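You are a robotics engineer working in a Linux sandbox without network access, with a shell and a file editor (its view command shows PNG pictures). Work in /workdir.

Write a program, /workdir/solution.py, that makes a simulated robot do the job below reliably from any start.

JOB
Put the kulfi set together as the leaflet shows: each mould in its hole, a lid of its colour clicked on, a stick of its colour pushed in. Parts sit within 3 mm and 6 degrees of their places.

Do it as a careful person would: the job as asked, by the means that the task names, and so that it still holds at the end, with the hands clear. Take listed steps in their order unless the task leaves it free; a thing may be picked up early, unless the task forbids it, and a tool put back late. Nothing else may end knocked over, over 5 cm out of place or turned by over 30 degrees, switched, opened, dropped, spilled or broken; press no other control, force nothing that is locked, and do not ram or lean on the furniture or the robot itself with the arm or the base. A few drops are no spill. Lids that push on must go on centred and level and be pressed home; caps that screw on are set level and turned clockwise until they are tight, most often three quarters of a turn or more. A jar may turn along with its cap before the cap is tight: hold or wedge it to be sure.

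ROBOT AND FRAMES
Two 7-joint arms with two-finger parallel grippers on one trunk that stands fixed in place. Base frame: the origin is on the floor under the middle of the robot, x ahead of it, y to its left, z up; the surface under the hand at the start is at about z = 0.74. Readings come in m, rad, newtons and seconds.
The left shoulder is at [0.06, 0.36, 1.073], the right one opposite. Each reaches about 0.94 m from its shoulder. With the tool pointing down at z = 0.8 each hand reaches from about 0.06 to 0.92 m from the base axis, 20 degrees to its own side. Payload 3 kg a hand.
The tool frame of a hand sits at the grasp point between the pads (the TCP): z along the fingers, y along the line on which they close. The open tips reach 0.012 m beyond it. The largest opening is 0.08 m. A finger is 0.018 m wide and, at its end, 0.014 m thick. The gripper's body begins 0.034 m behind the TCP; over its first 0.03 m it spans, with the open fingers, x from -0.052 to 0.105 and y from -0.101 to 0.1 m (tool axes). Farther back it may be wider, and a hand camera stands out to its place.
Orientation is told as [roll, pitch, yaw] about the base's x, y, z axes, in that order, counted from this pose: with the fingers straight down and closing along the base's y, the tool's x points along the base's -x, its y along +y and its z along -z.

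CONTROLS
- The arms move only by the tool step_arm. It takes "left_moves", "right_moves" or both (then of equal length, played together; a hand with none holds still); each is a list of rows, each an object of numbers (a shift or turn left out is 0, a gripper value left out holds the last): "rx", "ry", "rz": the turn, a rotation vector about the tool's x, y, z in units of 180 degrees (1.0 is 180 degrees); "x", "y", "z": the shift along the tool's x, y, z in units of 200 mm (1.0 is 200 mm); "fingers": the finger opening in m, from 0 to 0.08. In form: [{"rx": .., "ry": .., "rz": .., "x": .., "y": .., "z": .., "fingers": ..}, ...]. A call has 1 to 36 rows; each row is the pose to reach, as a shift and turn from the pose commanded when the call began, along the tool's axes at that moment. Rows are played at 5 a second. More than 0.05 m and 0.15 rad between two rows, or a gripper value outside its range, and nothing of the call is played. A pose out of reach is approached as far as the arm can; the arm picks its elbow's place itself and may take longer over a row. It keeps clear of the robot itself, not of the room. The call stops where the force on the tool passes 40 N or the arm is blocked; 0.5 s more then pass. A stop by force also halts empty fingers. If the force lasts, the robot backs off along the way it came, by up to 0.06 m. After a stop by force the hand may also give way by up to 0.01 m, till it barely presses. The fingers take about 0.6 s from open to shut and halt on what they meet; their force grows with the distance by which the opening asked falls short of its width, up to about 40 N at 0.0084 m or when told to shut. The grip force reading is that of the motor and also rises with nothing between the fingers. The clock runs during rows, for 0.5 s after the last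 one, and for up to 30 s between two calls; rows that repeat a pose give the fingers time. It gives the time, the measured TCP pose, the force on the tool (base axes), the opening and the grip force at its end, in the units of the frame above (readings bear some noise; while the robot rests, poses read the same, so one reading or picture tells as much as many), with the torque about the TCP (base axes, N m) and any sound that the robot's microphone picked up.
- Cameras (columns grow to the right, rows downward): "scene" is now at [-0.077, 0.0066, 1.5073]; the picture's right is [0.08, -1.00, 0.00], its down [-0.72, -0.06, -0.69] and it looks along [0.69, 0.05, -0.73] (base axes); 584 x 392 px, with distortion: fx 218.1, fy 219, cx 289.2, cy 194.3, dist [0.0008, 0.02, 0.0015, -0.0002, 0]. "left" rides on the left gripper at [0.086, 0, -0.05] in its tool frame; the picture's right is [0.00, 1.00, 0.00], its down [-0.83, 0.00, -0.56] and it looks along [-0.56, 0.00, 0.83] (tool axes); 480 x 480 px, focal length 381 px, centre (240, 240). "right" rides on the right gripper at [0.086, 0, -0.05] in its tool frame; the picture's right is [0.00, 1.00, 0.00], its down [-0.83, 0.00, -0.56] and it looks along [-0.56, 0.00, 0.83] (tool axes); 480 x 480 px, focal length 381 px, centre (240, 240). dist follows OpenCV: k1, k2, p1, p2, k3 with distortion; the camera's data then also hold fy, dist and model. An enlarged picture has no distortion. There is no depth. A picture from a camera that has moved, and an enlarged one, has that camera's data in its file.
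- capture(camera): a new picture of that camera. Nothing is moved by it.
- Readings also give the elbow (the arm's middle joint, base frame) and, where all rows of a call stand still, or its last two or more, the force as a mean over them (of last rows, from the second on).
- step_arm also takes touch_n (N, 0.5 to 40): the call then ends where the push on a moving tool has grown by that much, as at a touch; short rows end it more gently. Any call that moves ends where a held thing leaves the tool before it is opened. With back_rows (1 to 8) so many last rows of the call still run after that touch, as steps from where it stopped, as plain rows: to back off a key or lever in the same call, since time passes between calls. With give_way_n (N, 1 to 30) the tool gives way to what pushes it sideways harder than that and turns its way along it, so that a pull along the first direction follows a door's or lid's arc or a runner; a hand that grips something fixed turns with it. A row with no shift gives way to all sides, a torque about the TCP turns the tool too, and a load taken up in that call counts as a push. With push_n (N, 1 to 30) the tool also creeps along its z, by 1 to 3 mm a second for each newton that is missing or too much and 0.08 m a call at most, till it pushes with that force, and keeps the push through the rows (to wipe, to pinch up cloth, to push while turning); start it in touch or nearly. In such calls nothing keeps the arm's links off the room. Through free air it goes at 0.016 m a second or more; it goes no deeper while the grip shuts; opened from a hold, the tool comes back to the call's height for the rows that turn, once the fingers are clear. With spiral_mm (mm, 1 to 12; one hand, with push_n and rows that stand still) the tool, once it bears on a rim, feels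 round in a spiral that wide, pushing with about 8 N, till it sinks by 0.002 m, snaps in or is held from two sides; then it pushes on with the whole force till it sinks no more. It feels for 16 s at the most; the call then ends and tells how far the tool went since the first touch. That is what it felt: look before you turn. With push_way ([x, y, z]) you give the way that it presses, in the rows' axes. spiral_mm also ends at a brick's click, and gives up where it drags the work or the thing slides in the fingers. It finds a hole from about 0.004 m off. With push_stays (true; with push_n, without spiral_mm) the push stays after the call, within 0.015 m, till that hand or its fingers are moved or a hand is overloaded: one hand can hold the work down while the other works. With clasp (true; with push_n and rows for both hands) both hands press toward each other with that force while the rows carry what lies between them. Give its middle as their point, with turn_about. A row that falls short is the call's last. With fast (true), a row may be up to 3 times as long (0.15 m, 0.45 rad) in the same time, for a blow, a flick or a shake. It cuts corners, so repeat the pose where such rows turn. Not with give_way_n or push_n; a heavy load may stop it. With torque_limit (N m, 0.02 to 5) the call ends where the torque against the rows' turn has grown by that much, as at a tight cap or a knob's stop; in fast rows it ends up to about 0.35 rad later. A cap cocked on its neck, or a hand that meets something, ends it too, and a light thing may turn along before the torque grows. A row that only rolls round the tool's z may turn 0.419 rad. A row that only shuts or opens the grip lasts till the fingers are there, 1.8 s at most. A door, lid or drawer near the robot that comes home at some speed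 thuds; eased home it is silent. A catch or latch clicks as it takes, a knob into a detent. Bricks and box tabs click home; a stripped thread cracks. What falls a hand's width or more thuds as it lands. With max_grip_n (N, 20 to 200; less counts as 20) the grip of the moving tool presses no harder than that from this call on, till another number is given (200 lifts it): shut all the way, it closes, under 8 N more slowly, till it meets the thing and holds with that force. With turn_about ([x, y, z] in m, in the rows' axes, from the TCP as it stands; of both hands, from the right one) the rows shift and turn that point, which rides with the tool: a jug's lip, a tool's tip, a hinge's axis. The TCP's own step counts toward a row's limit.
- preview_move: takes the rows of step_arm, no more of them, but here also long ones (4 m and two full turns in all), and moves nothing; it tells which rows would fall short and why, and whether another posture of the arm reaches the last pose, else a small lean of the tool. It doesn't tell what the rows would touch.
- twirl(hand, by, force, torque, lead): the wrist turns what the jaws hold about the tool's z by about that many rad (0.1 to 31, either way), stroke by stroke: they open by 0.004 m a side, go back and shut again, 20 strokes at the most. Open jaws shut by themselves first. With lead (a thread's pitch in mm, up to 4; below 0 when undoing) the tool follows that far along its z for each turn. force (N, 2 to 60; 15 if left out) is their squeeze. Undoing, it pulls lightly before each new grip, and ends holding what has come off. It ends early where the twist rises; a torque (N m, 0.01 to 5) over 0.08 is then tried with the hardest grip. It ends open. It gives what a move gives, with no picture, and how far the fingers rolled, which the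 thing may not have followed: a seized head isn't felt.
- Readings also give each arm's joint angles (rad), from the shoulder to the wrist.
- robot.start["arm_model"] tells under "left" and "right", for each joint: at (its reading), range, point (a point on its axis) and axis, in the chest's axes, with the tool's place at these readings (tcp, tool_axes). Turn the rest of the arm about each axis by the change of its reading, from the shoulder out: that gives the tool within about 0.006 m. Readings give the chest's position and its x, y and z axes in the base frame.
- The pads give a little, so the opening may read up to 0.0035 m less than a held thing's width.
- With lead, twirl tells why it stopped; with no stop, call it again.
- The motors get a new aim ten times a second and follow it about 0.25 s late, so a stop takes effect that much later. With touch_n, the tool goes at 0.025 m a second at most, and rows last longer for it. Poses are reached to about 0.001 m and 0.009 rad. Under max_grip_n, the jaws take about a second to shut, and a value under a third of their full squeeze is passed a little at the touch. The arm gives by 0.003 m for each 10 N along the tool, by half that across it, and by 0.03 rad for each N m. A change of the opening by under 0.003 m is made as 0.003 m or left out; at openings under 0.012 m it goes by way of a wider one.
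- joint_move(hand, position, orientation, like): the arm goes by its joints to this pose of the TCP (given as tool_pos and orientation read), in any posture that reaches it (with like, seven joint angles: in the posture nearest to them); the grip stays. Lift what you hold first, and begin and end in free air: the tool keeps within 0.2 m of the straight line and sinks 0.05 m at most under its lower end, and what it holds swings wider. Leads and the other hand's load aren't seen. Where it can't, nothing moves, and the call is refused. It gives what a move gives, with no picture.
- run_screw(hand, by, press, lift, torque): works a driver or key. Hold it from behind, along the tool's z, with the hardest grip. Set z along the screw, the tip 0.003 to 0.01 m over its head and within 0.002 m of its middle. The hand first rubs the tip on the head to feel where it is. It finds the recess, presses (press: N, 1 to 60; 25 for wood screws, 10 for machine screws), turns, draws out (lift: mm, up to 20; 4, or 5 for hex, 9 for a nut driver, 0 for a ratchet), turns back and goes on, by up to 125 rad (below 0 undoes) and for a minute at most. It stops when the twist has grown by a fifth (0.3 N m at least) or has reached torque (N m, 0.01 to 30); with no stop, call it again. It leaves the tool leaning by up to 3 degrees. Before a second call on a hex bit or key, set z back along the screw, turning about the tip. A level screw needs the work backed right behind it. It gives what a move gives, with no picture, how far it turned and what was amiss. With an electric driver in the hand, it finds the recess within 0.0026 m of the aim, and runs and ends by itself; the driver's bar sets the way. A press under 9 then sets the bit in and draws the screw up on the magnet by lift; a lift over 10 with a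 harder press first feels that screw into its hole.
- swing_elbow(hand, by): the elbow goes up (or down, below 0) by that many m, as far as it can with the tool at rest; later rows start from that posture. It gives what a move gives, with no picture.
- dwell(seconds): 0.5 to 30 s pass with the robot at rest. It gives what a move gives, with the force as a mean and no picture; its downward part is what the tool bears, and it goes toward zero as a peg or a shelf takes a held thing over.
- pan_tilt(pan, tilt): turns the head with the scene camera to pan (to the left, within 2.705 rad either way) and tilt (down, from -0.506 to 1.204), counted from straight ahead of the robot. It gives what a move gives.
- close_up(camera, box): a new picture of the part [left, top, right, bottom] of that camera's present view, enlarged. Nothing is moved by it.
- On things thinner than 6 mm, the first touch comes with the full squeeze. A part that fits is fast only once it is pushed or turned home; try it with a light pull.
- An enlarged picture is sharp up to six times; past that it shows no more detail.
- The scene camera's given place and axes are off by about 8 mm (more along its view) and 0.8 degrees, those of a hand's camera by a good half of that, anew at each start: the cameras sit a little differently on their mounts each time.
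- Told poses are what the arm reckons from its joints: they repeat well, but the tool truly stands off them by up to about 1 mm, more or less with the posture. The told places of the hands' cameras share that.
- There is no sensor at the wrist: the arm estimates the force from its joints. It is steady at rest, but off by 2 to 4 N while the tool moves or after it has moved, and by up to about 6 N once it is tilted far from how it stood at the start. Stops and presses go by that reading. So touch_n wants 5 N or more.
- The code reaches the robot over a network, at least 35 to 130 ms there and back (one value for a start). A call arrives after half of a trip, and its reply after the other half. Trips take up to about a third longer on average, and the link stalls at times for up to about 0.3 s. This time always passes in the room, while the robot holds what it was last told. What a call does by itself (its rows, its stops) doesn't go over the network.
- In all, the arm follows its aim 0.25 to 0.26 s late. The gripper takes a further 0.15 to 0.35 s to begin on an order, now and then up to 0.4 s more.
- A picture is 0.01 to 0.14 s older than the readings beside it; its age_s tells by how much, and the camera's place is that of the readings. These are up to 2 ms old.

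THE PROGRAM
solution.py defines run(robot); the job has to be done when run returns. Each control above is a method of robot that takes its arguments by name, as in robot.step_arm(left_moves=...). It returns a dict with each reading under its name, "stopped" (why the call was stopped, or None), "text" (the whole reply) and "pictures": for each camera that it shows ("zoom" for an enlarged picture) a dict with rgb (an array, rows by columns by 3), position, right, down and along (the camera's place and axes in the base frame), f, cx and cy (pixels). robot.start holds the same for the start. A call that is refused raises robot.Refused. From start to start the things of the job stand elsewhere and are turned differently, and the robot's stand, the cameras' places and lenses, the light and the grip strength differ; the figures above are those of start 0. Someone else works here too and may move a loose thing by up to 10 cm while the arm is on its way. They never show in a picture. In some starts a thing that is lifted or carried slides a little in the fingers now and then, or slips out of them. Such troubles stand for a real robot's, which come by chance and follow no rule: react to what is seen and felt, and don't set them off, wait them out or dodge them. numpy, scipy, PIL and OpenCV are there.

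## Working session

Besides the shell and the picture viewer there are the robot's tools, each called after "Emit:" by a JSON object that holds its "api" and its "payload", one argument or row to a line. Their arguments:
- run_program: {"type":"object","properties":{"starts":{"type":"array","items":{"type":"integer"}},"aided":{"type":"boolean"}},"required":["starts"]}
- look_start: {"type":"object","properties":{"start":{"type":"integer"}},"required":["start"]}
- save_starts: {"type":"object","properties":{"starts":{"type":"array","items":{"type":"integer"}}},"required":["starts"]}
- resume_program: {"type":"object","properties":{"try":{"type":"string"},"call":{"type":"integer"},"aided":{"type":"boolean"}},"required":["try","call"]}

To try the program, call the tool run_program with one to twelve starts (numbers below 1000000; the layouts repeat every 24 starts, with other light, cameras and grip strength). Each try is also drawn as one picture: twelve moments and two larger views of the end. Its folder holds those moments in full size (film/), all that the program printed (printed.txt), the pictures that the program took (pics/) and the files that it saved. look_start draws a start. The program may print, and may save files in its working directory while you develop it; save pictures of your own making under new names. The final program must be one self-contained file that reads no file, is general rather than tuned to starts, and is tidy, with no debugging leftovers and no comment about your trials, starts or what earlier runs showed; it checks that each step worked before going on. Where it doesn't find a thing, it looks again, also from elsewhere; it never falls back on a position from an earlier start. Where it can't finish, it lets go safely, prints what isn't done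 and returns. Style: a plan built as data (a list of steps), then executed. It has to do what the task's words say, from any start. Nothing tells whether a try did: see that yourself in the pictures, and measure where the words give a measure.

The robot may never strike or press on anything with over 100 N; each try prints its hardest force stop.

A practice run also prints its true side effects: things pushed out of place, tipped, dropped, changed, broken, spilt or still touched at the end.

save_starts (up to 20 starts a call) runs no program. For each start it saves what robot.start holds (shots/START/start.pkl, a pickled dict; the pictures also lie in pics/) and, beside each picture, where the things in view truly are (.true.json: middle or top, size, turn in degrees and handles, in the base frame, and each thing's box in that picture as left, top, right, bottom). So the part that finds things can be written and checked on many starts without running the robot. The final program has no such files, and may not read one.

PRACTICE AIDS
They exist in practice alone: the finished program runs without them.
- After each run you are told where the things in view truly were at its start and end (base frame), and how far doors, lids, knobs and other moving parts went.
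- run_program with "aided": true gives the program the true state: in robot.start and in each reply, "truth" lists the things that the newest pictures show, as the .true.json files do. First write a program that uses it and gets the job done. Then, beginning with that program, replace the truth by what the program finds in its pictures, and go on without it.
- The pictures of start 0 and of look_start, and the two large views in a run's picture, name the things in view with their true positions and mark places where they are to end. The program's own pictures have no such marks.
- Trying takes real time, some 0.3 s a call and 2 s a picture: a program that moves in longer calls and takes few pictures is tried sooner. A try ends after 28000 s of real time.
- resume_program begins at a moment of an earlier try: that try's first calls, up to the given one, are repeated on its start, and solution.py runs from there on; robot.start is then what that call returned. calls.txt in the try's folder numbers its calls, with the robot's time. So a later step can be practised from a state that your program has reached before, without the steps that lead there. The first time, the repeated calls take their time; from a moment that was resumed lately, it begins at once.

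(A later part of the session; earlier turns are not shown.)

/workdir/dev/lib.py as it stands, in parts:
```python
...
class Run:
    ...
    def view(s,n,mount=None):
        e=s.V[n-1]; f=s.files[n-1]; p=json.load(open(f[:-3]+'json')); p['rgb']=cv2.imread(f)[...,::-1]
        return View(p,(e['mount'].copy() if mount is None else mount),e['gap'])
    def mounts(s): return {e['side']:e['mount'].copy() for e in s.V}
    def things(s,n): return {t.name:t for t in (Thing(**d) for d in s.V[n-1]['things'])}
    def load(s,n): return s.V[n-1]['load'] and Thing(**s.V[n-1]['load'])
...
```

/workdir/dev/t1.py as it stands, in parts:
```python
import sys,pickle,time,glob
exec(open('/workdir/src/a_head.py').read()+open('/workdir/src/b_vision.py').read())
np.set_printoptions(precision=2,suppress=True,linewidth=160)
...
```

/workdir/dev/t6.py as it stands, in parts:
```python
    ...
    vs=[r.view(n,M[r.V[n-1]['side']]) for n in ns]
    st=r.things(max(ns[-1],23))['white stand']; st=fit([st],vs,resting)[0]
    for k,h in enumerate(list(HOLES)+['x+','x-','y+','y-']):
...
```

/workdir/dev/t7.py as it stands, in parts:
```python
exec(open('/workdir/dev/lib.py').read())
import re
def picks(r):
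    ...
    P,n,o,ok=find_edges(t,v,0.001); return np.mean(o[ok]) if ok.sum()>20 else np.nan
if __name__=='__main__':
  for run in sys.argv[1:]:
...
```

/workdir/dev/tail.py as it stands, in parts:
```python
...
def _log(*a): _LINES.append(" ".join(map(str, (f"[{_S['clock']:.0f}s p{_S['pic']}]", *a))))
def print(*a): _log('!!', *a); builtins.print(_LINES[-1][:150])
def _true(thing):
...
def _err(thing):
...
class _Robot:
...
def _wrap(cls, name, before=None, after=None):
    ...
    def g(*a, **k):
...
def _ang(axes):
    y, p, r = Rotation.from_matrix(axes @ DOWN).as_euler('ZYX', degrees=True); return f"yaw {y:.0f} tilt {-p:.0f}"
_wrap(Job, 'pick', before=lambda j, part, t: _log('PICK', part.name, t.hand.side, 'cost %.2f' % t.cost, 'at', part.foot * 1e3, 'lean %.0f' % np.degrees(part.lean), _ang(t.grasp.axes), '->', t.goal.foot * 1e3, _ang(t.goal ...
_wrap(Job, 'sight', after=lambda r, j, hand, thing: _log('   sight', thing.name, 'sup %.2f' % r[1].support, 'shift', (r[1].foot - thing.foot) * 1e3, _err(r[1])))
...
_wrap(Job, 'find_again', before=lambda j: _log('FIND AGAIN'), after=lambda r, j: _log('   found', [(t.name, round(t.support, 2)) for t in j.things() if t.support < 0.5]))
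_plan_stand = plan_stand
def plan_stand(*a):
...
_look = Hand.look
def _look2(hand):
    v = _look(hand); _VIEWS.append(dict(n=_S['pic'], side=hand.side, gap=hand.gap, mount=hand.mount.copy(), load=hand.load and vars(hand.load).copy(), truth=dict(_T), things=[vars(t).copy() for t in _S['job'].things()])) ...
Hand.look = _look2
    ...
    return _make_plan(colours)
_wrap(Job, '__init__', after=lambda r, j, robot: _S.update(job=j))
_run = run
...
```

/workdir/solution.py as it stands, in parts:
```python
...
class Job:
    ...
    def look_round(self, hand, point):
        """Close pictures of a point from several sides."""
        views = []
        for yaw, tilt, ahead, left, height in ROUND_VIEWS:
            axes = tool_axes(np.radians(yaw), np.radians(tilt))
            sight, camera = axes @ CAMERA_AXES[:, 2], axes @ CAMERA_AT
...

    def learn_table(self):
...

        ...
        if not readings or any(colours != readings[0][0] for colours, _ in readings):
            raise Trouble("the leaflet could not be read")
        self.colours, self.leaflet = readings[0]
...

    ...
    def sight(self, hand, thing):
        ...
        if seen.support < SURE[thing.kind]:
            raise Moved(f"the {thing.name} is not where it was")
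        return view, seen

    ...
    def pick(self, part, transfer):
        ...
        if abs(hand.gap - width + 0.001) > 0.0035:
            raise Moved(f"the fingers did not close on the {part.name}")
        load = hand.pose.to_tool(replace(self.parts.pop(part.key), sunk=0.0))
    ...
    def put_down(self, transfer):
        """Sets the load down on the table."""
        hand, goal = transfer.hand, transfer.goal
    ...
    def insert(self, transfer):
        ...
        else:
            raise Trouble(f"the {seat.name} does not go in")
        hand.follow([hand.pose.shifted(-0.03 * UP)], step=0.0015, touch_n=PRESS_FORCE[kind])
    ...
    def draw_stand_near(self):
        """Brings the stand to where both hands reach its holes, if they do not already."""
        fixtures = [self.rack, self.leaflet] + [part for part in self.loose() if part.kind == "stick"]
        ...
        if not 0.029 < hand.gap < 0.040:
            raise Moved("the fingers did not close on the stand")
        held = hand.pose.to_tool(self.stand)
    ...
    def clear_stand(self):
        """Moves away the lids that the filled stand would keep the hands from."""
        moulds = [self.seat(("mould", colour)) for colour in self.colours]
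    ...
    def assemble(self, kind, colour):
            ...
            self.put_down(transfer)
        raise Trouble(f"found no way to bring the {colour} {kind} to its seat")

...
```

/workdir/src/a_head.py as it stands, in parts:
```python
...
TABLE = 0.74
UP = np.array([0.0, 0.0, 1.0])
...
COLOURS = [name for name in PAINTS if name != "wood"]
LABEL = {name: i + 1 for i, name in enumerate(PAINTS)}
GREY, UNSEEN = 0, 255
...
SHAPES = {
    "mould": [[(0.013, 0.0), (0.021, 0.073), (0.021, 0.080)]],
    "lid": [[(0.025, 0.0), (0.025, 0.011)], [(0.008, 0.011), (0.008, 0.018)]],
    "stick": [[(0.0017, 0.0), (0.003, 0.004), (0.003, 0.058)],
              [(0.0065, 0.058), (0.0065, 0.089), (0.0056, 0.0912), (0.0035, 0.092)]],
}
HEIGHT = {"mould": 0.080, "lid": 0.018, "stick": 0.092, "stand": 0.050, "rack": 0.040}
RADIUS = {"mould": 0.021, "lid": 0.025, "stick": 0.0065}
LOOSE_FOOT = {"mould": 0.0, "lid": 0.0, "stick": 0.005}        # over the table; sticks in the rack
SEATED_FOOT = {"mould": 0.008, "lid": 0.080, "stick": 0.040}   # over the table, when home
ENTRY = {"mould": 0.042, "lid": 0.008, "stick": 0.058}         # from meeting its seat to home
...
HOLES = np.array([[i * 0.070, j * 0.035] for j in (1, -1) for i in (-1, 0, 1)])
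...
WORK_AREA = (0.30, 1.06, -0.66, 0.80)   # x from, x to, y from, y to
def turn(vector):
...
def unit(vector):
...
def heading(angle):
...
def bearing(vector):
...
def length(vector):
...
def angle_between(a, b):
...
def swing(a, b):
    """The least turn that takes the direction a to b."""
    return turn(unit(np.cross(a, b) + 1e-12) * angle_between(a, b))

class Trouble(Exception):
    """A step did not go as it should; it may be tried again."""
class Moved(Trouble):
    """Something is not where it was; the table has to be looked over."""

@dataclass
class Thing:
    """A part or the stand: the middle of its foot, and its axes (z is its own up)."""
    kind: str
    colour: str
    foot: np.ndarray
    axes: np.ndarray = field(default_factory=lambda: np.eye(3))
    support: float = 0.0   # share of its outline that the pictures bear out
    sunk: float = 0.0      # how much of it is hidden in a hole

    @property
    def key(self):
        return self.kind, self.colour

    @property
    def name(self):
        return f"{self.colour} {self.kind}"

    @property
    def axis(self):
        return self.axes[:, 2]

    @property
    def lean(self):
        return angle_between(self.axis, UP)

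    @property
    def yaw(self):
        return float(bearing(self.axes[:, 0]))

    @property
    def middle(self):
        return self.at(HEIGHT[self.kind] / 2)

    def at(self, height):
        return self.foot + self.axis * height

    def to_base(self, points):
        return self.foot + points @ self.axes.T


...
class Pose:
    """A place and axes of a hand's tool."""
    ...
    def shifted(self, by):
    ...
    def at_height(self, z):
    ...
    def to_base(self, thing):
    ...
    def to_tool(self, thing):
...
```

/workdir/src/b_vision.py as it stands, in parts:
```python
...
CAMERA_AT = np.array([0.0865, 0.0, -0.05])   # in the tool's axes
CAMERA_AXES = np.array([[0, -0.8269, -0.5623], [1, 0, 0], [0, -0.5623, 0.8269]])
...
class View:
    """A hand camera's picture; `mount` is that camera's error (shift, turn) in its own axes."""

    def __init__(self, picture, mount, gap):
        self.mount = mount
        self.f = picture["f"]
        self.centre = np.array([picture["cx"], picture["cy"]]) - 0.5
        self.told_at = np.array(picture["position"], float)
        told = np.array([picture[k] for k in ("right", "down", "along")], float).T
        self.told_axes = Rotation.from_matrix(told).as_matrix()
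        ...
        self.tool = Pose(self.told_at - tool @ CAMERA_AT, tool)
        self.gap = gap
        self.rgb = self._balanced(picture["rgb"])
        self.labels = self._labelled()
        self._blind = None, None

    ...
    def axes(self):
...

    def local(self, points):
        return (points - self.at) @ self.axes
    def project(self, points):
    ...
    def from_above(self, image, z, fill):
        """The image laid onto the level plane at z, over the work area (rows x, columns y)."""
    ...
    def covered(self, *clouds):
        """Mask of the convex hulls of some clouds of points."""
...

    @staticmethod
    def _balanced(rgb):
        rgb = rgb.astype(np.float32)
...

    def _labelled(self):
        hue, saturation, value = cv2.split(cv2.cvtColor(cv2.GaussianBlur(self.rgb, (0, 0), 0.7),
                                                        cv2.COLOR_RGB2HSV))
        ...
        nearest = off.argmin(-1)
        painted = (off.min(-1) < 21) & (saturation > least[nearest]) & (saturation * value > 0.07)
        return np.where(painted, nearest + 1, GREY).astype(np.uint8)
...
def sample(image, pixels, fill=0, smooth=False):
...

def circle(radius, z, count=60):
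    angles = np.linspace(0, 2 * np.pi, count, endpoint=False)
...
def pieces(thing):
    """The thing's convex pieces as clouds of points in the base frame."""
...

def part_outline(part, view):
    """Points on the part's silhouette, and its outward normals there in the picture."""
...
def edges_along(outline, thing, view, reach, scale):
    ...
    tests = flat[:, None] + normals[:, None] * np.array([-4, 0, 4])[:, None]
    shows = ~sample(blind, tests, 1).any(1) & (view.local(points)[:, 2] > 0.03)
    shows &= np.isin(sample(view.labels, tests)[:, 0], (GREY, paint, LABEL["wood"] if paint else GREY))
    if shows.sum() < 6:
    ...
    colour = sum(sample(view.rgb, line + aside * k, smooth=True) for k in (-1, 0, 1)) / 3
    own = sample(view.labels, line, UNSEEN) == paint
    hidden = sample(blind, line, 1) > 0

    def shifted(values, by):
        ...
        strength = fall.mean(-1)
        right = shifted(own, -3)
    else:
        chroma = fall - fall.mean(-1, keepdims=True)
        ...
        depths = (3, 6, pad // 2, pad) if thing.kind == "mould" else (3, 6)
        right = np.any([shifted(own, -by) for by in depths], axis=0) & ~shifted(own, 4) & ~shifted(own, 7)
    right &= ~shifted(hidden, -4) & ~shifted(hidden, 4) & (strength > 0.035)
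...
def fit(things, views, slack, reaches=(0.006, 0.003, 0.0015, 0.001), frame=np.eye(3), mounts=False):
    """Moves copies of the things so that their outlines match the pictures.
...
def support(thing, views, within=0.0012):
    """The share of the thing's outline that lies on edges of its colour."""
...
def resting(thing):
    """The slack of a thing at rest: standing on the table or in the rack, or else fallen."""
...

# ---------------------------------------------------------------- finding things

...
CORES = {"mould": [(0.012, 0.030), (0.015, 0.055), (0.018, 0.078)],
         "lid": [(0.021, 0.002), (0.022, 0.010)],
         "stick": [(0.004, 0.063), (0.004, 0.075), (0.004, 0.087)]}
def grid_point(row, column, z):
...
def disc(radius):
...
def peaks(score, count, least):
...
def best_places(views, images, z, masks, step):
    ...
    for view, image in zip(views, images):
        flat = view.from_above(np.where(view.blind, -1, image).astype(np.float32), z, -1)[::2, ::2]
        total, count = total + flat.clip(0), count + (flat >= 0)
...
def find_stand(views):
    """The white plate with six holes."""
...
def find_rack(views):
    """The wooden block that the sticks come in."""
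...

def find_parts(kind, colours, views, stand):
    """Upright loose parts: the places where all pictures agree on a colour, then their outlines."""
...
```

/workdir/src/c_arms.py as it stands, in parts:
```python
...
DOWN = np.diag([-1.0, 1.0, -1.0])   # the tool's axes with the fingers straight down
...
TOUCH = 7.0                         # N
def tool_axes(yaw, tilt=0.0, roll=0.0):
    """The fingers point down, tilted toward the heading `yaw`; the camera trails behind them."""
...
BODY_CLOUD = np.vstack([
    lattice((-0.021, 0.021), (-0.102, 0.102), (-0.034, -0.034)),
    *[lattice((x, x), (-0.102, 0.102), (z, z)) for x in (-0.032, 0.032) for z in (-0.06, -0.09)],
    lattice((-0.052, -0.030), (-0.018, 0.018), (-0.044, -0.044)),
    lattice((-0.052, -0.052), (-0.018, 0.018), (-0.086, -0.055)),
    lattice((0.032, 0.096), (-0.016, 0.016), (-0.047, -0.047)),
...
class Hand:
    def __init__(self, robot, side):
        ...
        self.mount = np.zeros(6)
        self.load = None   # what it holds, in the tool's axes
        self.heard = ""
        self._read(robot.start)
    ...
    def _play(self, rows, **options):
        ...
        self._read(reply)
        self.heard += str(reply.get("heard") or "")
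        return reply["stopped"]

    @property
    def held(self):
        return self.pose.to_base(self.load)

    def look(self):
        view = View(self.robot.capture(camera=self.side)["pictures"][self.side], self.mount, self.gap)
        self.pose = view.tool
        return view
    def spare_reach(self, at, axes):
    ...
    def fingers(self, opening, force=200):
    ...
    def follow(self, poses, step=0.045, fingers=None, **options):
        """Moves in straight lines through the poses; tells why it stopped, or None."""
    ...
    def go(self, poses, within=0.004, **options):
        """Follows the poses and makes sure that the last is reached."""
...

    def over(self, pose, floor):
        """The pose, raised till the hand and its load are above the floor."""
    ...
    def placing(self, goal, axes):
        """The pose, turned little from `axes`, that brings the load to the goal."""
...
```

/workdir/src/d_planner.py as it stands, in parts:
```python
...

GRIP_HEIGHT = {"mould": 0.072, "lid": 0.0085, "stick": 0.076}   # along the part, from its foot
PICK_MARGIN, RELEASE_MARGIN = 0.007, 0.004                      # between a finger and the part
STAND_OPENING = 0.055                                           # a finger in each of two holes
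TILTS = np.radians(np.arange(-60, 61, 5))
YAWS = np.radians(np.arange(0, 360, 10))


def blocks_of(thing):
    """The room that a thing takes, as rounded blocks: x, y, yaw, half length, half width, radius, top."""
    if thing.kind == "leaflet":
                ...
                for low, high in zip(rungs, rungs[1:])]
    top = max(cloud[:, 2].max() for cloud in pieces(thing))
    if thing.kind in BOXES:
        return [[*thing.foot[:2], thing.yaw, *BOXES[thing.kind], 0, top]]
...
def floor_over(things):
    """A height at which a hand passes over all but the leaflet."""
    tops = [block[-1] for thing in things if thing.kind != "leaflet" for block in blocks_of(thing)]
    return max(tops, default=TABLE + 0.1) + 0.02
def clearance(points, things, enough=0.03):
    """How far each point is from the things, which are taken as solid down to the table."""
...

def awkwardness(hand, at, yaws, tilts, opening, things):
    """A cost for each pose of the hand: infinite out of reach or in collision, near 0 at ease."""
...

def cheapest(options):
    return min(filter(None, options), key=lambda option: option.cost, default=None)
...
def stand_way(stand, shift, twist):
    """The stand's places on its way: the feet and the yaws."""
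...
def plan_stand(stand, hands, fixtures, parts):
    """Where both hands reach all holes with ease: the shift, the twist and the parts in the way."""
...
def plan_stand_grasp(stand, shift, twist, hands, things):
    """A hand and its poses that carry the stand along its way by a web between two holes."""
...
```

View /workdir/dev/v.png

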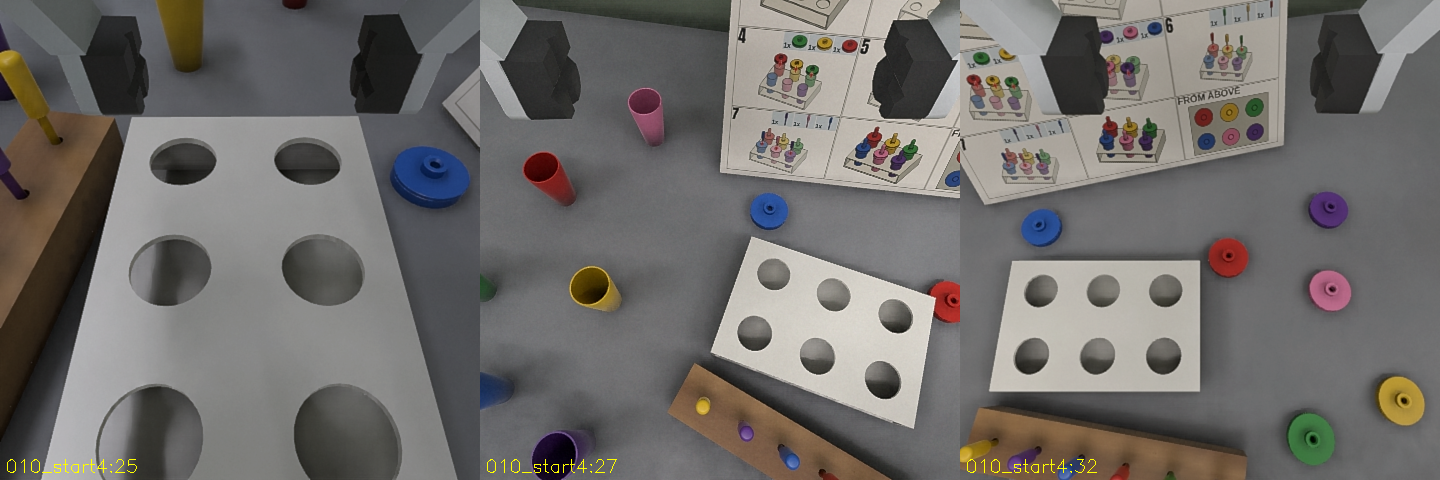

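```bash
cd /workdir && python - <<'EOF'
import re
v=open('src/b_vision.py').read(); d=open('src/d_planner.py').read(); a=open('src/a_head.py').read()
def cut(s,start,end):
    i=s.index(start); j=s.index(end,i); return s[:i]+s[j:], s[i:j]
v,geo1=cut(v,'def circle(','def part_outline(')
d,geo2=cut(d,'def blocks_of(','def awkwardness(')
a+=geo1+geo2
v=v.replace('''    """A hand camera's picture; `mount` is that camera's error (shift, turn) in its own axes."""

    def __init__(self, picture, mount, gap):
        self.mount = mount
''','''    """A hand camera's picture; `mount` is that camera's error (shift, turn) in its own axes.

    `scene` lists the things that may hide one another; `load` is what the hand holds.
    """

    def __init__(self, picture, mount, gap, scene=(), load=None):
        self.mount, self.scene = mount, scene
''')
v=v.replace('''        self.gap = gap
        self.rgb = self._balanced(picture["rgb"])
        self.labels = self._labelled()
''','''        self.gap, self.held = gap, load and self.tool.to_base(load)
        self.rgb = self._balanced(picture["rgb"])
        self.labels, self.tints = self._labelled(1.0), self._labelled(0.55)
''')
v=v.replace('''    def _labelled(self):
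''','''    def _labelled(self, strictness):
''').replace("(saturation > least[nearest]) & (saturation * value > 0.07)","(saturation > strictness * least[nearest]) & (saturation * value > 0.07 * strictness)")
v=v.replace('''    @staticmethod
    def _balanced''','''    def shows(self, points, key):
        """Which of the points of a thing are in the picture, and not behind the fingers or another thing."""
        flat = self.project(points)
        blind = self.blind
        if self.held and self.held.key != key:
            blind = blind | self.covered(*pieces(self.held))
        clear = (sample(np.uint8(blind), flat[:, None], 1)[:, 0] == 0) & (self.local(points)[:, 2] > 0.03)
        if clear.any() and self.scene:
            rays = self.at - points[clear]
            steps = np.arange(0.003, 0.2, 0.006)[:, None, None]
            along = points[clear] + unit(rays) * np.minimum(steps, length(rays)[:, None])
            others = [thing for thing in self.scene if thing.key != key]
            clear[clear] = clearance(along, others, 1e-4).min(0) > 0
        return clear

    @staticmethod
    def _balanced''')
v=v.replace('''    shows = ~sample(blind, tests, 1).any(1) & (view.local(points)[:, 2] > 0.03)
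''','''    shows = ~sample(blind, tests, 1).any(1) & view.shows(points, thing.key)
''')
v=v.replace('''    own = sample(view.labels, line, UNSEEN) == paint
''','''    own = sample(view.labels, line, UNSEEN) == paint
    tinted = sample(view.tints, line, UNSEEN) == paint
''')
v=v.replace("        right = shifted(own, -3)\n","        right = shifted(tinted, -3)\n")
v=v.replace("right = np.any([shifted(own, -by) for by in depths], axis=0) & ~shifted(own, 4) & ~shifted(own, 7)","right = np.any([shifted(tinted, -by) for by in depths], axis=0) & ~shifted(own, 4) & ~shifted(own, 7)")
v=v.replace('''# ---------------------------------------------------------------- finding things''','''def close_by(thing):
    """The same in a close picture, where its size tells how far off it is better than the arm does."""
    return np.maximum(resting(thing), [0, 0, 0.002, 0, 0, 0])


# ---------------------------------------------------------------- finding things''')
open('src/b_vision.py','w').write(v); open('src/d_planner.py','w').write(d); open('src/a_head.py','w').write(a)
s=open('dev/lib.py').read()
s=s.replace("return View(p,(e['mount'].copy() if mount is None else mount),e['gap'])","return View(p,(e['mount'].copy() if mount is None else mount),e['gap'],list(s.things(n).values()),s.load(n))")
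open('dev/lib.py','w').write(s)
EOF
cat > dev/t10.py <<'EOF'
exec(open('/workdir/dev/t7.py').read().split('if __name__')[0])
for run in sys.argv[1:]:
    r=Run(run); print(run)
    for n,name,side in picks(r):
        if n+4>len(r.V): continue
        col,kind=name.split(); vs=[r.view(k) for k in(n,n+1,n+2,n+3,n+4)]; t=r.things(n+2)[name]
        free=[fit([t],[v],close_by)[0] for v in vs[:3]]
        s='  %-13s %s z'%(name,side[0])+str(np.array([f.foot[2]-t.foot[2] for f in free])*1e3)+' sup'+str(np.array([f.support for f in free]))
        pr=vs[2].tool.to_tool(replace(free[2],sunk=0)); 
        for v in vs[3:]:
            h=v.tool.to_tool(fit([v.tool.to_base(pr)],[v],[0.004, 0.002, 0.004, 0.03, 0.15, 0],frame=v.tool.axes)[0]); s+=' held'+str(((h.foot-pr.foot)*1e3).round(1))+'%.2f'%h.support
        v=vs[4]; T=r.things(n+4); st=fit([T['white stand']],[v],close_by)[0]; s+=' | stand z %.1f %.2f'%(st.foot[2]*1e3-740,st.support)
        b=T.get(col+{'lid':' mould','stick':' lid'}.get(kind,''))
        if b and b.foot[2]>.745: f=fit([b],[v],close_by)[0]; s+=' below z %.1f %.2f'%((f.foot[2]-b.foot[2])*1e3,f.support)
        print(s)
EOF
python dev/t10.py 010_start5 010_start2 010_start1
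```

```text
010_start5
  green mould   l z[ 0.65  0.27 -0.05] sup[0.88 0.93 0.94] held[-0.1 -0.7 -1.2]0.85 held[-2.  -0.8  2.6]0.91 | stand z -0.2 0.89
  yellow mould  l z[ 1.06  0.53 -0.03] sup[0.93 0.95 0.93] held[-1.4  0.2  2.1]0.79 held[-1.9  0.2  2.8]0.91 | stand z -0.3 0.92
  red mould     l z[-0.03  0.22  0.35] sup[0.91 0.95 0.94] held[-1.3  0.4  2.5]0.91 held[-1.6  0.4  3. ]0.91 | stand z -0.5 0.89
  purple mould  l z[-0.15 -0.06 -0.33] sup[0.86 0.93 0.93] held[-1.4  0.2  2.5]0.92 held[-1.1  0.3  2. ]0.76 | stand z -0.2 0.88
  pink mould    l z[1.11 0.63 0.36] sup[0.95 0.95 0.94] held[-1.4  0.3  2.1]0.91 held[-1.6  0.3  2.5]0.91 | stand z -0.4 0.87
  blue mould    l z[ 0.31 -0.18 -0.08] sup[0.95 0.95 0.94] held[-1.7 -0.9  3.3]0.92 held[-1.3 -0.8  2.5]0.82 | stand z -0.3 0.83
  green lid     r z[0.3  1.36 1.5 ] sup[0.91 0.94 0.94] held[-0.1  0.8 -0.8]0.92 held[-0.4  0.8 -0.6]0.92 | stand z 2.4 0.69 below z 2.4 0.94
  yellow lid    r z[1.03 1.78 2.28] sup[0.92 0.94 0.94] held[ 0.8 -0.2 -1.1]0.91 held[ 0.6 -0.3 -1. ]0.91 | stand z 2.3 0.79 below z 2.8 0.93
  red lid       r z[0.78 1.22 2.1 ] sup[0.92 0.94 0.94] held[0.2 0.1 0.3]0.91 held[0.1 0.  0.3]0.91 | stand z 2.7 0.62 below z 3.0 0.94
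  purple lid    r z[0.61 1.03 1.25] sup[0.93 0.94 0.94] held[ 0.1 -0.4 -0.8]0.91 held[-0.  -0.4 -0.8]0.89 | stand z 0.0 0.62 below z 3.0 0.94
  pink lid      r z[1.47 2.28 2.06] sup[0.89 0.94 0.93] held[0.6 0.4 0.7]0.87 held[0.5 0.4 0.8]0.88 | stand z 2.4 0.65 below z 3.4 0.94
010_start2
  blue lid      l z[-1.76 -0.74 -0.41] sup[0.9  0.94 0.94] held[ 0.9 -0.5 -1.6]0.92 held[ 1.1 -0.4 -1.7]0.92 | stand z 0.8 0.92
  green mould   r z[2.23 1.68 2.  ] sup[0.83 0.84 0.82] held[-0.4  0.1  0.9]0.82 held[-0.9  0.3  1.4]0.91 | stand z 2.1 0.92
  yellow mould  l z[1.24 0.83 0.22] sup[0.9  0.93 0.95] held[-2.8  0.5  0.8]0.92 held[-2.7  0.5  0.8]0.92 | stand z 0.2 0.93
  red mould     l z[0.41 0.61 0.25] sup[0.87 0.9  0.94] held[-1.3 -1.   1.6]0.92 held[-1.1 -1.   1.4]0.92 | stand z 0.4 0.92
  purple mould  l z[0.47 0.2  0.38] sup[0.88 0.88 0.93] held[-0.7  0.2  1.6]0.92 held[-1.3 -0.1  1.7]0.77 | stand z 0.2 0.83
  pink mould    l z[1.69 0.76 0.58] sup[0.95 0.95 0.95] held[-1.  -0.3  1.5]0.92 held[-1.1 -0.4  1.5]0.92 | stand z 0.1 0.86
  blue mould    l z[1.   0.52 0.03] sup[0.94 0.95 0.94] held[ 0.1 -0.   1.5]0.92 held[0.1 0.  1.6]0.92 | stand z 0.0 0.74
  green lid     r z[-0.63  0.73  0.91] sup[0.92 0.94 0.94] held[0.1 0.7 0.1]0.92 held[0.2 0.8 0.1]0.88 | stand z 0.0 0.67 below z 1.1 0.94
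  yellow lid    r z[0.51 0.83 1.11] sup[0.9  0.94 0.94] held[-0.5 -0.1  0.1]0.92 held[ 0.2  0.  -0.3]0.92 | stand z 1.9 0.76 below z 2.2 0.94
  red lid       r z[-0.58  0.45  1.09] sup[0.91 0.94 0.94] held[0.2 0.6 0.1]0.90 held[0.7 0.5 2.4]0.92 | stand z 1.6 0.70 below z 1.1 0.94
  purple lid    r z[-0.11  0.39  0.88] sup[0.9  0.94 0.94] held[ 0.8  0.2 -0. ]0.92 held[ 1.1  0.2 -0.2]0.92 | stand z 0.0 0.41 below z 1.8 0.94
  pink lid      r z[0.96 1.16 1.23] sup[0.89 0.94 0.94] held[ 0.5 -0.2 -0.2]0.91 held[ 1.  -0.1 -0.5]0.91 | stand z 1.9 0.62 below z 2.9 0.94
  blue lid      l z[-1.94 -1.63 -0.92] sup[0.9  0.94 0.94] held[-0.1  0.1 -0.2]0.92 held[-0.2  0.1 -0.1]0.92 | stand z 0.2 0.64 below z 0.1 0.93
  green stick   r z[-2.71 -1.09  0.4 ] sup[0.81 0.88 0.89] held[ 0.2  0.6 -0.3]0.90 held[-1.   0.2  1.1]0.91 | stand z 2.5 0.80 below z 0.2 0.90
  yellow stick  r z[ 0.18 -0.59  0.51] sup[0.86 0.9  0.9 ] held[1.1 1.4 2.3]0.91 held[ 2.8  1.  -0.3]0.91 | stand z 2.2 0.76 below z 0.1 0.88
010_start1
  green mould   l z[0.83 0.5  0.15] sup[0.84 0.87 0.93] held[-7.8 -1.8  3.2]0.91 held[-8.1 -1.7  3.8]0.88 | stand z 0.1 0.90
  yellow mould  l z[1.14 0.78 0.4 ] sup[0.95 0.95 0.94] held[-1.5  0.1  2.3]0.91 held[-1.3  0.   1.8]0.91 | stand z 0.3 0.91
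  red mould     l z[0.68 0.65 0.24] sup[0.9  0.89 0.94] held[-1.4 -0.1  2.2]0.91 held[-1.3 -0.1  2. ]0.91 | stand z 0.5 0.91
  purple mould  l z[0.46 0.72 0.21] sup[0.87 0.86 0.9 ] held[-3.7  0.1  2.1]0.91 held[-3.9  0.2  2.8]0.65 | stand z 0.2 0.82
  pink mould    l z[ 1.45  0.8  -0.07] sup[0.95 0.95 0.94] held[-0.6 -0.2  1.2]0.91 held[-0.7 -0.3  1.2]0.91 | stand z 0.2 0.82
  blue mould    l z[0.75 0.58 0.05] sup[0.95 0.95 0.94] held[-0.3 -1.2  2.2]0.91 held[-0.1 -1.2  1.7]0.87 | stand z 0.3 0.74
  green lid     r z[-0.44  0.17  0.52] sup[0.9  0.94 0.93] held[-0.9 -0.6  0.8]0.74 held[ 0.1 -0.8  0.2]0.88 | stand z 1.2 0.69 below z 1.5 0.93
  yellow lid    r z[0.53 0.63 0.84] sup[0.92 0.94 0.9 ] held[-2.  -0.6  0.6]0.87 held[-2.1 -0.7  0.7]0.87 | stand z 1.2 0.76 below z 2.0 0.94
  red lid       r z[-1.89 -0.33  0.13] sup[0.92 0.94 0.77] held[-0.8 -0.5  1.1]0.73 held[-0.5 -0.4  0.2]0.90 | stand z 0.6 0.66 below z 0.6 0.93
  purple lid    r z[-1.31 -0.1   0.06] sup[0.92 0.94 0.9 ] held[ 1.5  0.6 -0.2]0.82 held[ 1.6  0.6 -0.2]0.91 | stand z 0.0 0.41 below z 1.3 0.94
  pink lid      r z[0.16 0.33 0.3 ] sup[0.91 0.94 0.94] held[ 0.2 -0.4 -0.3]0.91 held[ 0.4 -0.4 -0.4]0.91 | stand z 1.1 0.60 below z 2.2 0.94
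```

```bash
cd /workdir && python - <<'EOF'
v=open('src/b_vision.py').read(); d=open('src/d_planner.py').read(); a=open('src/a_head.py').read(); c=open('src/c_arms.py').read()
def between(s,start,end,new):
    i=s.index(start); j=s.index(end,i) if end else len(s); return s[:i]+new+s[j:]

# ---- head
a=a.replace('''def blocks_of(''','''def heights(thing):
    """Those of its lowest and its highest point."""
    z = np.vstack(pieces(thing))[:, 2]
    return z.min(), z.max()


def set_on_table(thing):
    return replace(thing, foot=thing.foot + UP * (TABLE - heights(thing)[0]))


def blocks_of(''').replace("    top = max(cloud[:, 2].max() for cloud in pieces(thing))\n","    top = heights(thing)[1]\n")
a=a.replace("tops = [block[-1] for thing in things if thing.kind != \"leaflet\" for block in blocks_of(thing)]","tops = [heights(thing)[1] for thing in things if thing.kind != \"leaflet\"]")
a=a.replace('''    def at(self, height):
        return self.foot''','''    def posed(self, middle, axis):
        return replace(self, foot=middle - axis * HEIGHT[self.kind] / 2, axes=swing(UP, axis))

    def at(self, height):
        return self.foot''')
a=a.replace('''    return turn(unit(np.cross(a, b) + 1e-12) * angle_between(a, b))''','''    return turn(unit(np.cross(a, b) + [1e-12, 0, 0]) * angle_between(a, b))''')

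# ---- vision
v=v.replace('''    def local(self, points):''','''    @property
    def masked(self):
        """Mask of what the fingers and their load hide."""
        return self.blind | self.covered(*pieces(self.held)) if self.held else self.blind

    def local(self, points):''')
v=between(v,'''        flat = self.project(points)
        blind = self.blind''','''        if clear.any() and self.scene''','''        blind = self.blind if self.held and self.held.key == key else self.masked
        clear = sample(np.uint8(blind), self.project(points)[:, None], 1)[:, 0] == 0
        clear &= self.local(points)[:, 2] > 0.03
''')
v=v.replace("np.where(view.blind, -1, image)","np.where(view.masked, -1, image)")
v=between(v,'def find_parts(',None,'''def paint_maps(views, known):
    """The pictures' labels, unseen where the hand or a known thing is in the way."""
    maps = []
    for view in views:
        labels = np.where(view.masked, UNSEEN, view.labels).astype(np.uint8)
        for thing in known:
            cover = cv2.dilate(np.uint8(view.covered(*pieces(thing))), np.ones((7, 7))) > 0
            own = thing.kind == "leaflet" or labels == LABEL.get(thing.colour, GREY)
            labels[cover & own] = UNSEEN
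        maps.append(labels)
    return maps


def votes(views, maps, colour, discs):
    """How far the pictures agree, at each place of the table, on discs (radius, z) of this colour."""
    counts = np.zeros(2, object)
    for radius, z in discs:
        flats = np.array([view.from_above(labels, z, UNSEEN) for view, labels in zip(views, maps)])
        for k, label in enumerate((LABEL[colour], GREY)):
            counts[k] += cv2.filter2D(np.float32((flats == label).sum(0)), -1, disc(radius)) / len(discs)
    return counts[0] / (counts[0] + 2 * counts[1] + 1)


def find_upright(key, views, maps):
    """The likeliest place of a part that stands on the table or in the rack."""
    kind, colour = key
    z = TABLE + LOOSE_FOOT[kind]
    score = votes(views, maps, colour, [(radius, z + height) for radius, height in CORES[kind]])
    guesses = [Thing(kind, colour, grid_point(row, column, z), sunk=HEIGHT["rack"] * (kind == "stick"))
               for row, column in peaks(score, 3, 0.2)]
    return max(fit(guesses, views, resting), key=lambda part: part.support) if guesses else None


def find_paint(colour, views, maps):
    """Points where the pictures agree on something of this colour, the likeliest first."""
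    levels = TABLE + np.arange(0.006, 0.12, 0.008)
    scores = np.array([votes(views, maps, colour, [(0.004, z)]) for z in levels])
    blurred = np.array([cv2.GaussianBlur(score, (0, 0), 3) for score in scores])
    return [grid_point(row, column, levels[blurred[:, row, column].argmax()])
            for row, column in peaks(blurred.max(0), 3, 0.12)]


def find_fallen(key, point, views, maps):
    """The pose, however it is turned, in which a part near the point best covers its paint."""
    part = Thing(*key, point)
    sights = []
    for view, labels in zip(views, maps):
        near = view.covered(point + np.array(list(itertools.product((-0.06, 0.06), repeat=3))))
        paint = (labels == LABEL[part.colour]) & near
        if paint.sum() > 40:
            sights.append((view, np.where(paint, 1.0, np.where(labels == GREY, -1.0, 0.0))[::2, ::2], paint.sum() / 4))
    if len(sights) < 2:
        return None
    clouds = [np.vstack([circle(*c, 16) for c in piece]) - UP * HEIGHT[part.kind] / 2 for piece in SHAPES[part.kind]]

    def mismatch(middle, axes):
        total = 0
        for view, worth, area in sights:
            mask = np.zeros(worth.shape, np.uint8)
            for cloud in clouds:
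                flat = np.clip(view.project(middle + cloud @ axes.T), -999, 999)
                cv2.fillConvexPoly(mask, cv2.convexHull(np.int32(8 * flat)), 1, shift=4)
            total -= worth[mask > 0].sum() / area
        return total / len(sights)

    def climbed(middle, axes, steps):
        best = mismatch(middle, axes)
        for step in steps:
            for change in np.vstack([np.eye(5), -np.eye(5)] * 2) * step:
                other = middle + change[:3], axes @ turn(np.r_[30 * change[3:], 0])
                if mismatch(*other) < best:
                    (middle, axes), best = other, mismatch(*other)
        return best, middle, axes

    directions = [heading(yaw) * np.sin(lean) + UP * np.cos(lean) for lean in np.linspace(0, np.pi, 5)
                  for yaw in np.linspace(0, 2 * np.pi, round(1 + 9 * np.sin(lean)), endpoint=False)]
    rough = sorted((climbed(point, swing(UP, axis), (0.010, 0.005)) for axis in directions), key=lambda r: r[0])
    fine = [climbed(middle, axes, (0.005, 0.003, 0.002, 0.001)) for _, middle, axes in rough[:5]]
    guesses = [part.posed(middle, axes[:, 2]) for _, middle, axes in fine]
    guesses = fit(guesses, views, [0.004, 0.004, 0.004, 0.15, 0.15, 0.15], (0.004, 0.003, 0.0015, 0.001))
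    return max(guesses, key=lambda guess: guess.support - mismatch(guess.middle, guess.axes))


def stray_paint(view, point):
    """Whether a picture shows, close to the point, a part's colour where no such part is known."""
    labels = paint_maps([view], view.scene)[0]
    near = view.covered(np.r_[point[:2], TABLE] + np.vstack([circle(0.09, 0.0), circle(0.06, 0.03)]))
    stray = near & np.isin(labels, [LABEL[colour] for colour in COLOURS])
    width = max(5, round(0.008 * view.f / view.local(point)[2]))
    return cv2.erode(np.uint8(stray), np.ones((width, width)), borderValue=0).any()


''')

# ---- arms
c=c.replace('''        self.load = None   # what it holds, in the tool's axes
''','''        self.load = None   # the part that it holds, in the tool's axes
        self.width = 0.0   # of the load, between the fingers
''')
c=c.replace('''        self.heard += str(reply.get("heard") or "")
''','''        self.heard += str(reply.get("heard") or "")
        if self.load and self.gap < self.width - 0.007:
            name, self.load = self.load.name, None
            raise Moved(f"the {name} slipped out of the fingers")
''')
c=c.replace('''    def look(self):
        view = View(self.robot.capture(camera=self.side)["pictures"][self.side], self.mount, self.gap)
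''','''    def look(self, scene):
        picture = self.robot.capture(camera=self.side)["pictures"][self.side]
        view = View(picture, self.mount, self.gap, scene, self.load)
''')
c=c.replace('''    def over(self, pose''','''    def lower(self, goal):
        """Feels its way down to the goal, and stays just clear of what it meets there."""
        if length((goal.at - self.pose.at)[:2]) > 0.006:
            self.go([goal.at_height(self.pose.at[2])])
        if self.follow([goal], touch_n=TOUCH):
            if self.pose.at[2] - goal.at[2] > 0.003:
                raise Moved(f"the {self.side} hand met something on its way down")
            self.follow([self.pose.shifted(0.001 * UP)])

    def over(self, pose''')

# ---- planner
d=between(d,'GRIP_HEIGHT = ','def awkwardness(','''PICK_MARGIN, RELEASE_MARGIN = 0.007, 0.004   # between a finger and the part
STAND_OPENING = 0.055                        # puts a finger in each of two holes
TILTS = np.radians(np.arange(-60, 61, 2.5))
YAWS = np.radians(np.arange(0, 360, 10))
FALLEN = 0.1                                 # a part that leans more is not upright


''')
d=between(d,'@dataclass\nclass Transfer','def cheapest(','''@dataclass
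class Grasp:
    hand: Hand
    cost: float
    pose: Pose
    width: float
    load: Thing


@dataclass
class Transfer:
    """A grasp, and the tool's axes when it has brought the part to the goal."""
    grasp: Grasp
    cost: float
    goal: Thing
    axes: np.ndarray


def grips(part):
    """Where fingers take a part: (point, width, how far beyond the TCP, what the tips stay above, cost)."""
    ground = heights(part)[0]
    ground = TABLE if ground < TABLE + 0.004 else ground
    if part.kind == "stick":
        return [(part.at(0.076), 0.013, 0.0, ground, 0.0)]
    if part.kind == "mould":
        return [(part.at(0.072), 0.042, 0.0, ground, 0.0) if part.lean < 2.3 else
                (part.at(0.018), 0.031, 0.0, ground, 0.0)]
    if part.lean > FALLEN:
        return [(part.at(0.0055), 0.050, 0.007, ground, 0.0)]
    return [(part.at(0.0085), 0.050, 0.0, ground, 0.0), (part.at(0.015), 0.016, 0.0, ground + 0.010, 1.2)]


def grasps(hand, part, things):
    """For every tilt of the hand, its easiest grasps of the part."""
    tilts = TILTS[::2] if part.lean < FALLEN else TILTS
    if np.sin(part.lean) < FALLEN:
        choices = [YAWS]
    else:   # the fingers close across the part's axis
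        choices = bearing(part.axis) + np.array([[0], [np.pi]])
    found = []
    for (point, width, depth, ground, extra), yaws in itertools.product(grips(part), choices):
        axes = tool_axes(yaws, tilts[:, None])
        at = point - depth * axes[..., 2]
        lowest = ground + 0.0018 + 0.012 * np.cos(tilts) + 0.009 * np.abs(np.sin(tilts))
        at[..., 2] = np.maximum(at[..., 2], lowest[:, None])
        costs = awkwardness(hand, at, yaws, tilts[:, None], width + 2 * PICK_MARGIN, things) + extra
        for row, column in enumerate(costs.argmin(1)):
            if np.isfinite(costs[row, column]):
                pose = Pose(at[row, column], axes[row, column])
                found.append(Grasp(hand, costs[row, column], pose, width, pose.to_tool(part)))
    return found


def best_transfer(options, goal, things):
    """The easiest way to the goal, of which the place and the lean count, with one of the grasps."""
    best = None
    for grasp in sorted(options, key=lambda option: option.cost):
        if best and best.cost < grasp.cost:
            break
        upright = np.arctan2(-grasp.load.axis[0], -grasp.load.axis[2])
        tilt = upright - np.sign(upright) * goal.lean
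        if abs(tilt) <= TILTS.max():
            axes = tool_axes(YAWS, tilt)
            at = goal.middle - axes @ grasp.load.middle
            costs = grasp.cost + awkwardness(grasp.hand, at, YAWS, tilt, grasp.width + 2 * RELEASE_MARGIN, things)
            k = costs.argmin()
            if costs[k] < (best.cost if best else np.inf):
                axis = heading(YAWS[k]) * np.sign(upright) * np.sin(goal.lean) + UP * np.cos(goal.lean)
                best = Transfer(grasp, costs[k], goal.posed(goal.middle, axis), axes[k])
    return best


''')
open('src/b_vision.py','w').write(v); open('src/d_planner.py','w').write(d); open('src/a_head.py','w').write(a); open('src/c_arms.py','w').write(c)
EOF
cat > src/e_job.py <<'EOF'
# ---------------------------------------------------------------- looking at the table

# Views of the whole table, for the left hand: the camera's x and y, and the yaw (degrees).
SURVEY = [(0.46, 0.00, 0), (0.60, 0.10, 10), (0.62, 0.32, 0), (0.50, 0.50, -10), (0.44, 0.26, 0)]
# Views round a point: yaw and tilt (degrees), how far to miss it (ahead, left), the tool's height.
ROUND_VIEWS = [(-70, 0, -0.03, 0, 0.15), (-30, -20, 0, 0.04, 0.16), (0, 12, -0.05, -0.03, 0.15),
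               (35, -20, 0.02, -0.03, 0.19), (70, 0, 0, 0.03, 0.14), (0, 0, -0.06, 0, 0.21)]
SURE = 0.5                                       # the support that shows a thing to be there
IN_HAND = [0.005, 0.002, 0.005, 0.03, 0.2, 0]    # the slack of a held part, in the tool's axes
IN_SEAT = [0.0007, 0.0007, 0.004, 0.02, 0.02, 0]
KINDS = list(SHAPES)


class Bench:
    """What is known of the table, and the ways to find it out."""

    def __init__(self, robot):
        self.robot = robot
        self.hands = [Hand(robot, "left"), Hand(robot, "right")]
        self.stand = self.rack = self.leaflet = None
        self.colours = []               # of the holes, in the order of HOLES
        self.parts = {}                 # those in sight that no hand holds, by kind and colour
        self.home = set()
        self.spots = np.zeros((0, 3))   # places on the table where a part may be put down
        self.surveys = 0
        self.surveyed = False           # nothing has been touched since the last survey

    def things(self, but=None):
        things = [self.stand, self.rack, self.leaflet, *self.parts.values()]
        return [thing for thing in things if thing and thing.key != but]

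    def loose(self, *kinds):
        return [part for key, part in self.parts.items() if key not in self.home and part.kind in kinds]

    def holder(self):
        return next((hand for hand in self.hands if hand.load), None)

    def seat(self, key):
        kind, colour = key
        foot = self.stand.to_base(np.r_[HOLES[self.colours.index(colour)], SEATED_FOOT[kind]])
        return Thing(kind, colour, foot, sunk=0.0 if kind == "lid" else ENTRY[kind])

    def set_stand(self, stand):
        """While it is empty, the leaflet's top row goes to its far side."""
        yaw = stand.yaw + np.pi * (not self.home and stand.axes[0, 1] < 0)
        self.stand = replace(stand, foot=np.r_[stand.foot[:2], TABLE], axes=turn(UP * yaw))
        self.parts.update({key: self.seat(key) for key in self.home})

    def park(self, hand):
        rest = Pose(np.array([0.36, 0.55 * hand.sign, 1.12]), DOWN)
        if length(hand.pose.at - rest.at) > 0.02:
            hand.travel(rest, self.things())

    def travel(self, hand, goal, fingers=None):
        self.park(self.hands[hand is self.hands[0]])
        hand.travel(goal, self.things(), fingers)

    def look(self, hand):
        return hand.look(self.things())

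    def survey(self):
        """Pictures of the whole table, each time from somewhat else."""
        ahead, tilt = [(0.0, -14), (0.04, -8), (-0.04, -22)][self.surveys % 3]
        self.surveys += 1
        views = []
        for hand in sorted(self.hands, key=lambda hand: -hand.pose.at[0]):
            for x, y, yaw in SURVEY:
                axes = tool_axes(np.radians(yaw) * hand.sign, np.radians(tilt))
                camera = np.array([x + ahead, 0.02 + y * hand.sign, 1.21])
                self.travel(hand, Pose(camera - axes @ CAMERA_AT, axes), None if hand.load else 0.08)
                views.append(hand.look([]))
        return views

    def look_round(self, hand, point):
        """Close pictures of a point from several sides."""
        views = []
        for yaw, tilt, ahead, left, height in ROUND_VIEWS:
            axes = tool_axes(np.radians(yaw), np.radians(tilt))
            sight, camera = axes @ CAMERA_AXES[:, 2], axes @ CAMERA_AT
            at = point + turn(UP * np.radians(yaw)) @ [ahead, left, 0] - camera
            at += sight * (TABLE + height - at[2]) / sight[2]
            for back in (0.0, 0.04, 0.08, 0.14):
                pose = hand.over(Pose(at - back * unit(at - hand.shoulder), axes), floor_over(self.things()))
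                room = clearance(pose.at + BODY_CLOUD @ axes.T, self.things()).min()
                if min(hand.spare_reach(pose.at, axes), room) > 0.015:
                    self.travel(hand, pose, None if hand.load else 0.08)
                    views.append(hand.look([]))
                    break
        return views

    def learn_table(self):
        """Calibrates the hand cameras on what they see, reads the leaflet and finds the set."""
        far = self.survey()
        stand = find_stand(far)
        maps = paint_maps(far, [stand])
        parts = [find_upright(key, far, maps) for key in itertools.product(KINDS[:2], COLOURS)]
        parts = [part for part in parts if part]
        if not parts:
            raise Trouble("no parts are in sight")
        close = []
        for hand in self.hands[::-1]:
            nearest = min(parts, key=lambda part: length(part.foot - [0.62, 0.27 * hand.sign, TABLE]))
            close.append(self.look_round(hand, nearest.middle))
        views = far + close[0] + close[1]
        things = fit([stand] + parts, views, resting, (0.012, 0.008, 0.005, 0.003, 0.0015, 0.001), mounts=True)
        for own in close:
            supports = [thing.support for thing in fit(things, own, resting, (0.003, 0.0015, 0.001, 0.001), mounts=True)]
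            if sum(share > 0.7 for share in supports) < 2:
                raise Trouble("the cameras could not be calibrated")

        readings = [reading for reading in map(read_leaflet, views) if reading]
        if not readings or any(colours != readings[0][0] for colours, _ in readings):
            raise Trouble("the leaflet could not be read")
        self.colours, self.leaflet = readings[0]
        self.set_stand(things[0])
        self.parts = {}
        self.find_all(far)
        hull = cv2.convexHull(np.float32([thing.foot[:2] for thing in self.things()]))
        self.spots = np.array([(x, y, TABLE) for x in np.arange(*WORK_AREA[:2], 0.02)
                               for y in np.arange(*WORK_AREA[2:], 0.02)
                               if cv2.pointPolygonTest(hull, (x, y), True) > -0.01])

    def find_all(self, views):
        """Makes sure of everything that is known, and looks for the rest."""
        self.rack = find_rack(views)
        self.find_stand_again(views)
        for view in views:
            view.scene = [self.stand, self.rack]
        kept = fit(self.loose(*KINDS), views, resting) if self.loose(*KINDS) else []
        self.parts = {part.key: part for part in kept if part.support > SURE}
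        self.check_seated(views)
        maps = paint_maps(views, self.things())
        for key in self.missing():
            part = find_upright(key, views, maps)
            if part and part.support > 0.65:
                self.parts[key] = part
        for key in self.missing():
            self.search(key, views)
        self.surveyed = True

    def missing(self):
        held = [hand.load.key for hand in self.hands if hand.load]
        return [key for key in itertools.product(KINDS, COLOURS) if key not in self.parts and key not in held]

    def find_stand_again(self, views):
        """Of its old place and the likeliest new one, either way round, the one that it and its parts bear out."""
        found = find_stand(views)
        options = []
        for stand in (self.stand, found, replace(found, axes=turn(UP * np.pi) @ found.axes)):
            self.set_stand(stand)
            for view in views:
                view.scene = [self.stand] + [self.seat(key) for key in self.home]
            self.set_stand(fit([self.stand], views, resting, (0.003, 0.0015, 0.001))[0])
            seated = [support(self.seat(key), views, 0.003) for key in self.home]
            options.append((self.stand.support + sum(seated), self.stand))
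        evidence, stand = max(options, key=lambda option: option[0])
        self.set_stand(stand)
        if evidence < SURE:
            raise Moved("the stand was not found")

    def check_seated(self, views):
        """Strikes off the parts, from the top of each stack down, that do not show in their seats."""
        for key in sorted(self.home, key=lambda key: -KINDS.index(key[0])):
            if key[0] != "mould" or ("lid", key[1]) not in self.home:
                for view in views:
                    view.scene = [self.stand] + [self.seat(other) for other in self.home]
                seat = self.seat(key)
                part = fit([seat], views, [0.002, 0.002, 0.002, 0.02, 0.02, 0], (0.003, 0.0015, 0.001))[0]
                if part.support < 0.8 * SURE or length(part.foot - seat.foot) > 0.006:
                    self.home.remove(key)
        self.parts.update({key: self.seat(key) for key in self.home})

    def search(self, key, views):
        """Looks closely at each unexplained spot of the part's colour."""
        for point in find_paint(key[1], views, paint_maps(views, self.things())):
            hand = min(self.hands, key=lambda hand: length(point - hand.shoulder) + 0.15 * bool(hand.load))
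            close = self.look_round(hand, point)
            part = find_fallen(key, point, close, paint_maps(close, self.things()))
            if part and part.support > 0.8 * SURE:
                self.parts[key] = part
                return

    def sight(self, hand, thing, needed=True):
        """The thing as a new picture shows it.  Unless it is needed, it may be hidden."""
        view = self.look(hand)
        if not needed and view.shows(np.vstack(pieces(thing)), thing.key).mean() < 0.4:
            return thing
        seen = fit([thing], [view], close_by)[0]
        if seen.support < SURE:
            raise Moved(f"the {thing.name} is not where it was")
        view.scene = self.things(but=thing.key) + [seen]
        if needed and not self.surveyed and stray_paint(view, seen.middle):
            raise Moved(f"something has come near the {thing.name}")
        return seen

    def measure_load(self, hand, view):
        """Measures how the part sits in the fingers, also after it has slid or turned there."""
        held, axes = hand.held, hand.pose.axes
        best = fit([held], [view], IN_HAND, frame=axes)[0]
        if best.support < 0.8:
            guesses = [best]
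            for x, z, angle in itertools.product((-0.007, 0, 0.007), (-0.006, 0.003, 0.012), (-0.3, 0, 0.3)):
                pose = Pose(hand.pose.at + axes @ [x, 0, z], axes @ turn([0, angle, 0]))
                guesses.append(pose.to_base(hand.load))
            guesses = fit(guesses, [view], IN_HAND, (0.008, 0.006, 0.003, 0.0015, 0.001), axes)
            other = max(guesses, key=lambda guess: guess.support)
            best = other if other.support > best.support + 0.05 else best
        if best.support < SURE:
            raise Trouble(f"the {held.name} does not show in the fingers")
        hand.load = hand.pose.to_tool(best)

    def measure_seat(self, key, view):
        """Where the part has to go: a mould by the stand, the others by the part that takes them."""
        seat = self.seat(key)
        below = self.stand if key[0] == "mould" else self.seat((KINDS[KINDS.index(key[0]) - 1], key[1]))
        seen = fit([below], [view], close_by)[0]
        if seen.support < SURE:
            raise Moved(f"the {below.name} is not where it was")
        if key[0] == "mould":
            self.set_stand(seen)
        return replace(seat, foot=seen.to_base((seat.foot - below.foot) @ below.axes))


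# ---------------------------------------------------------------- handling

GRIP_FORCE = {"mould": 28, "lid": 200, "stick": 200}           # N; 200 is the full squeeze
PRESS_FORCE = {"mould": 10, "lid": 26, "stick": 14}
LOOK_HEIGHT = {"mould": 0.107, "lid": 0.075, "stick": 0.107}   # of a held part over its seat
# Where a part is tried in turn: off its measured seat, along the hand's heading and across it.
TRIES = [(0, 0), (0, 0), (0.0012, 0), (-0.0012, 0), (0, 0.0012), (0, -0.0012)]


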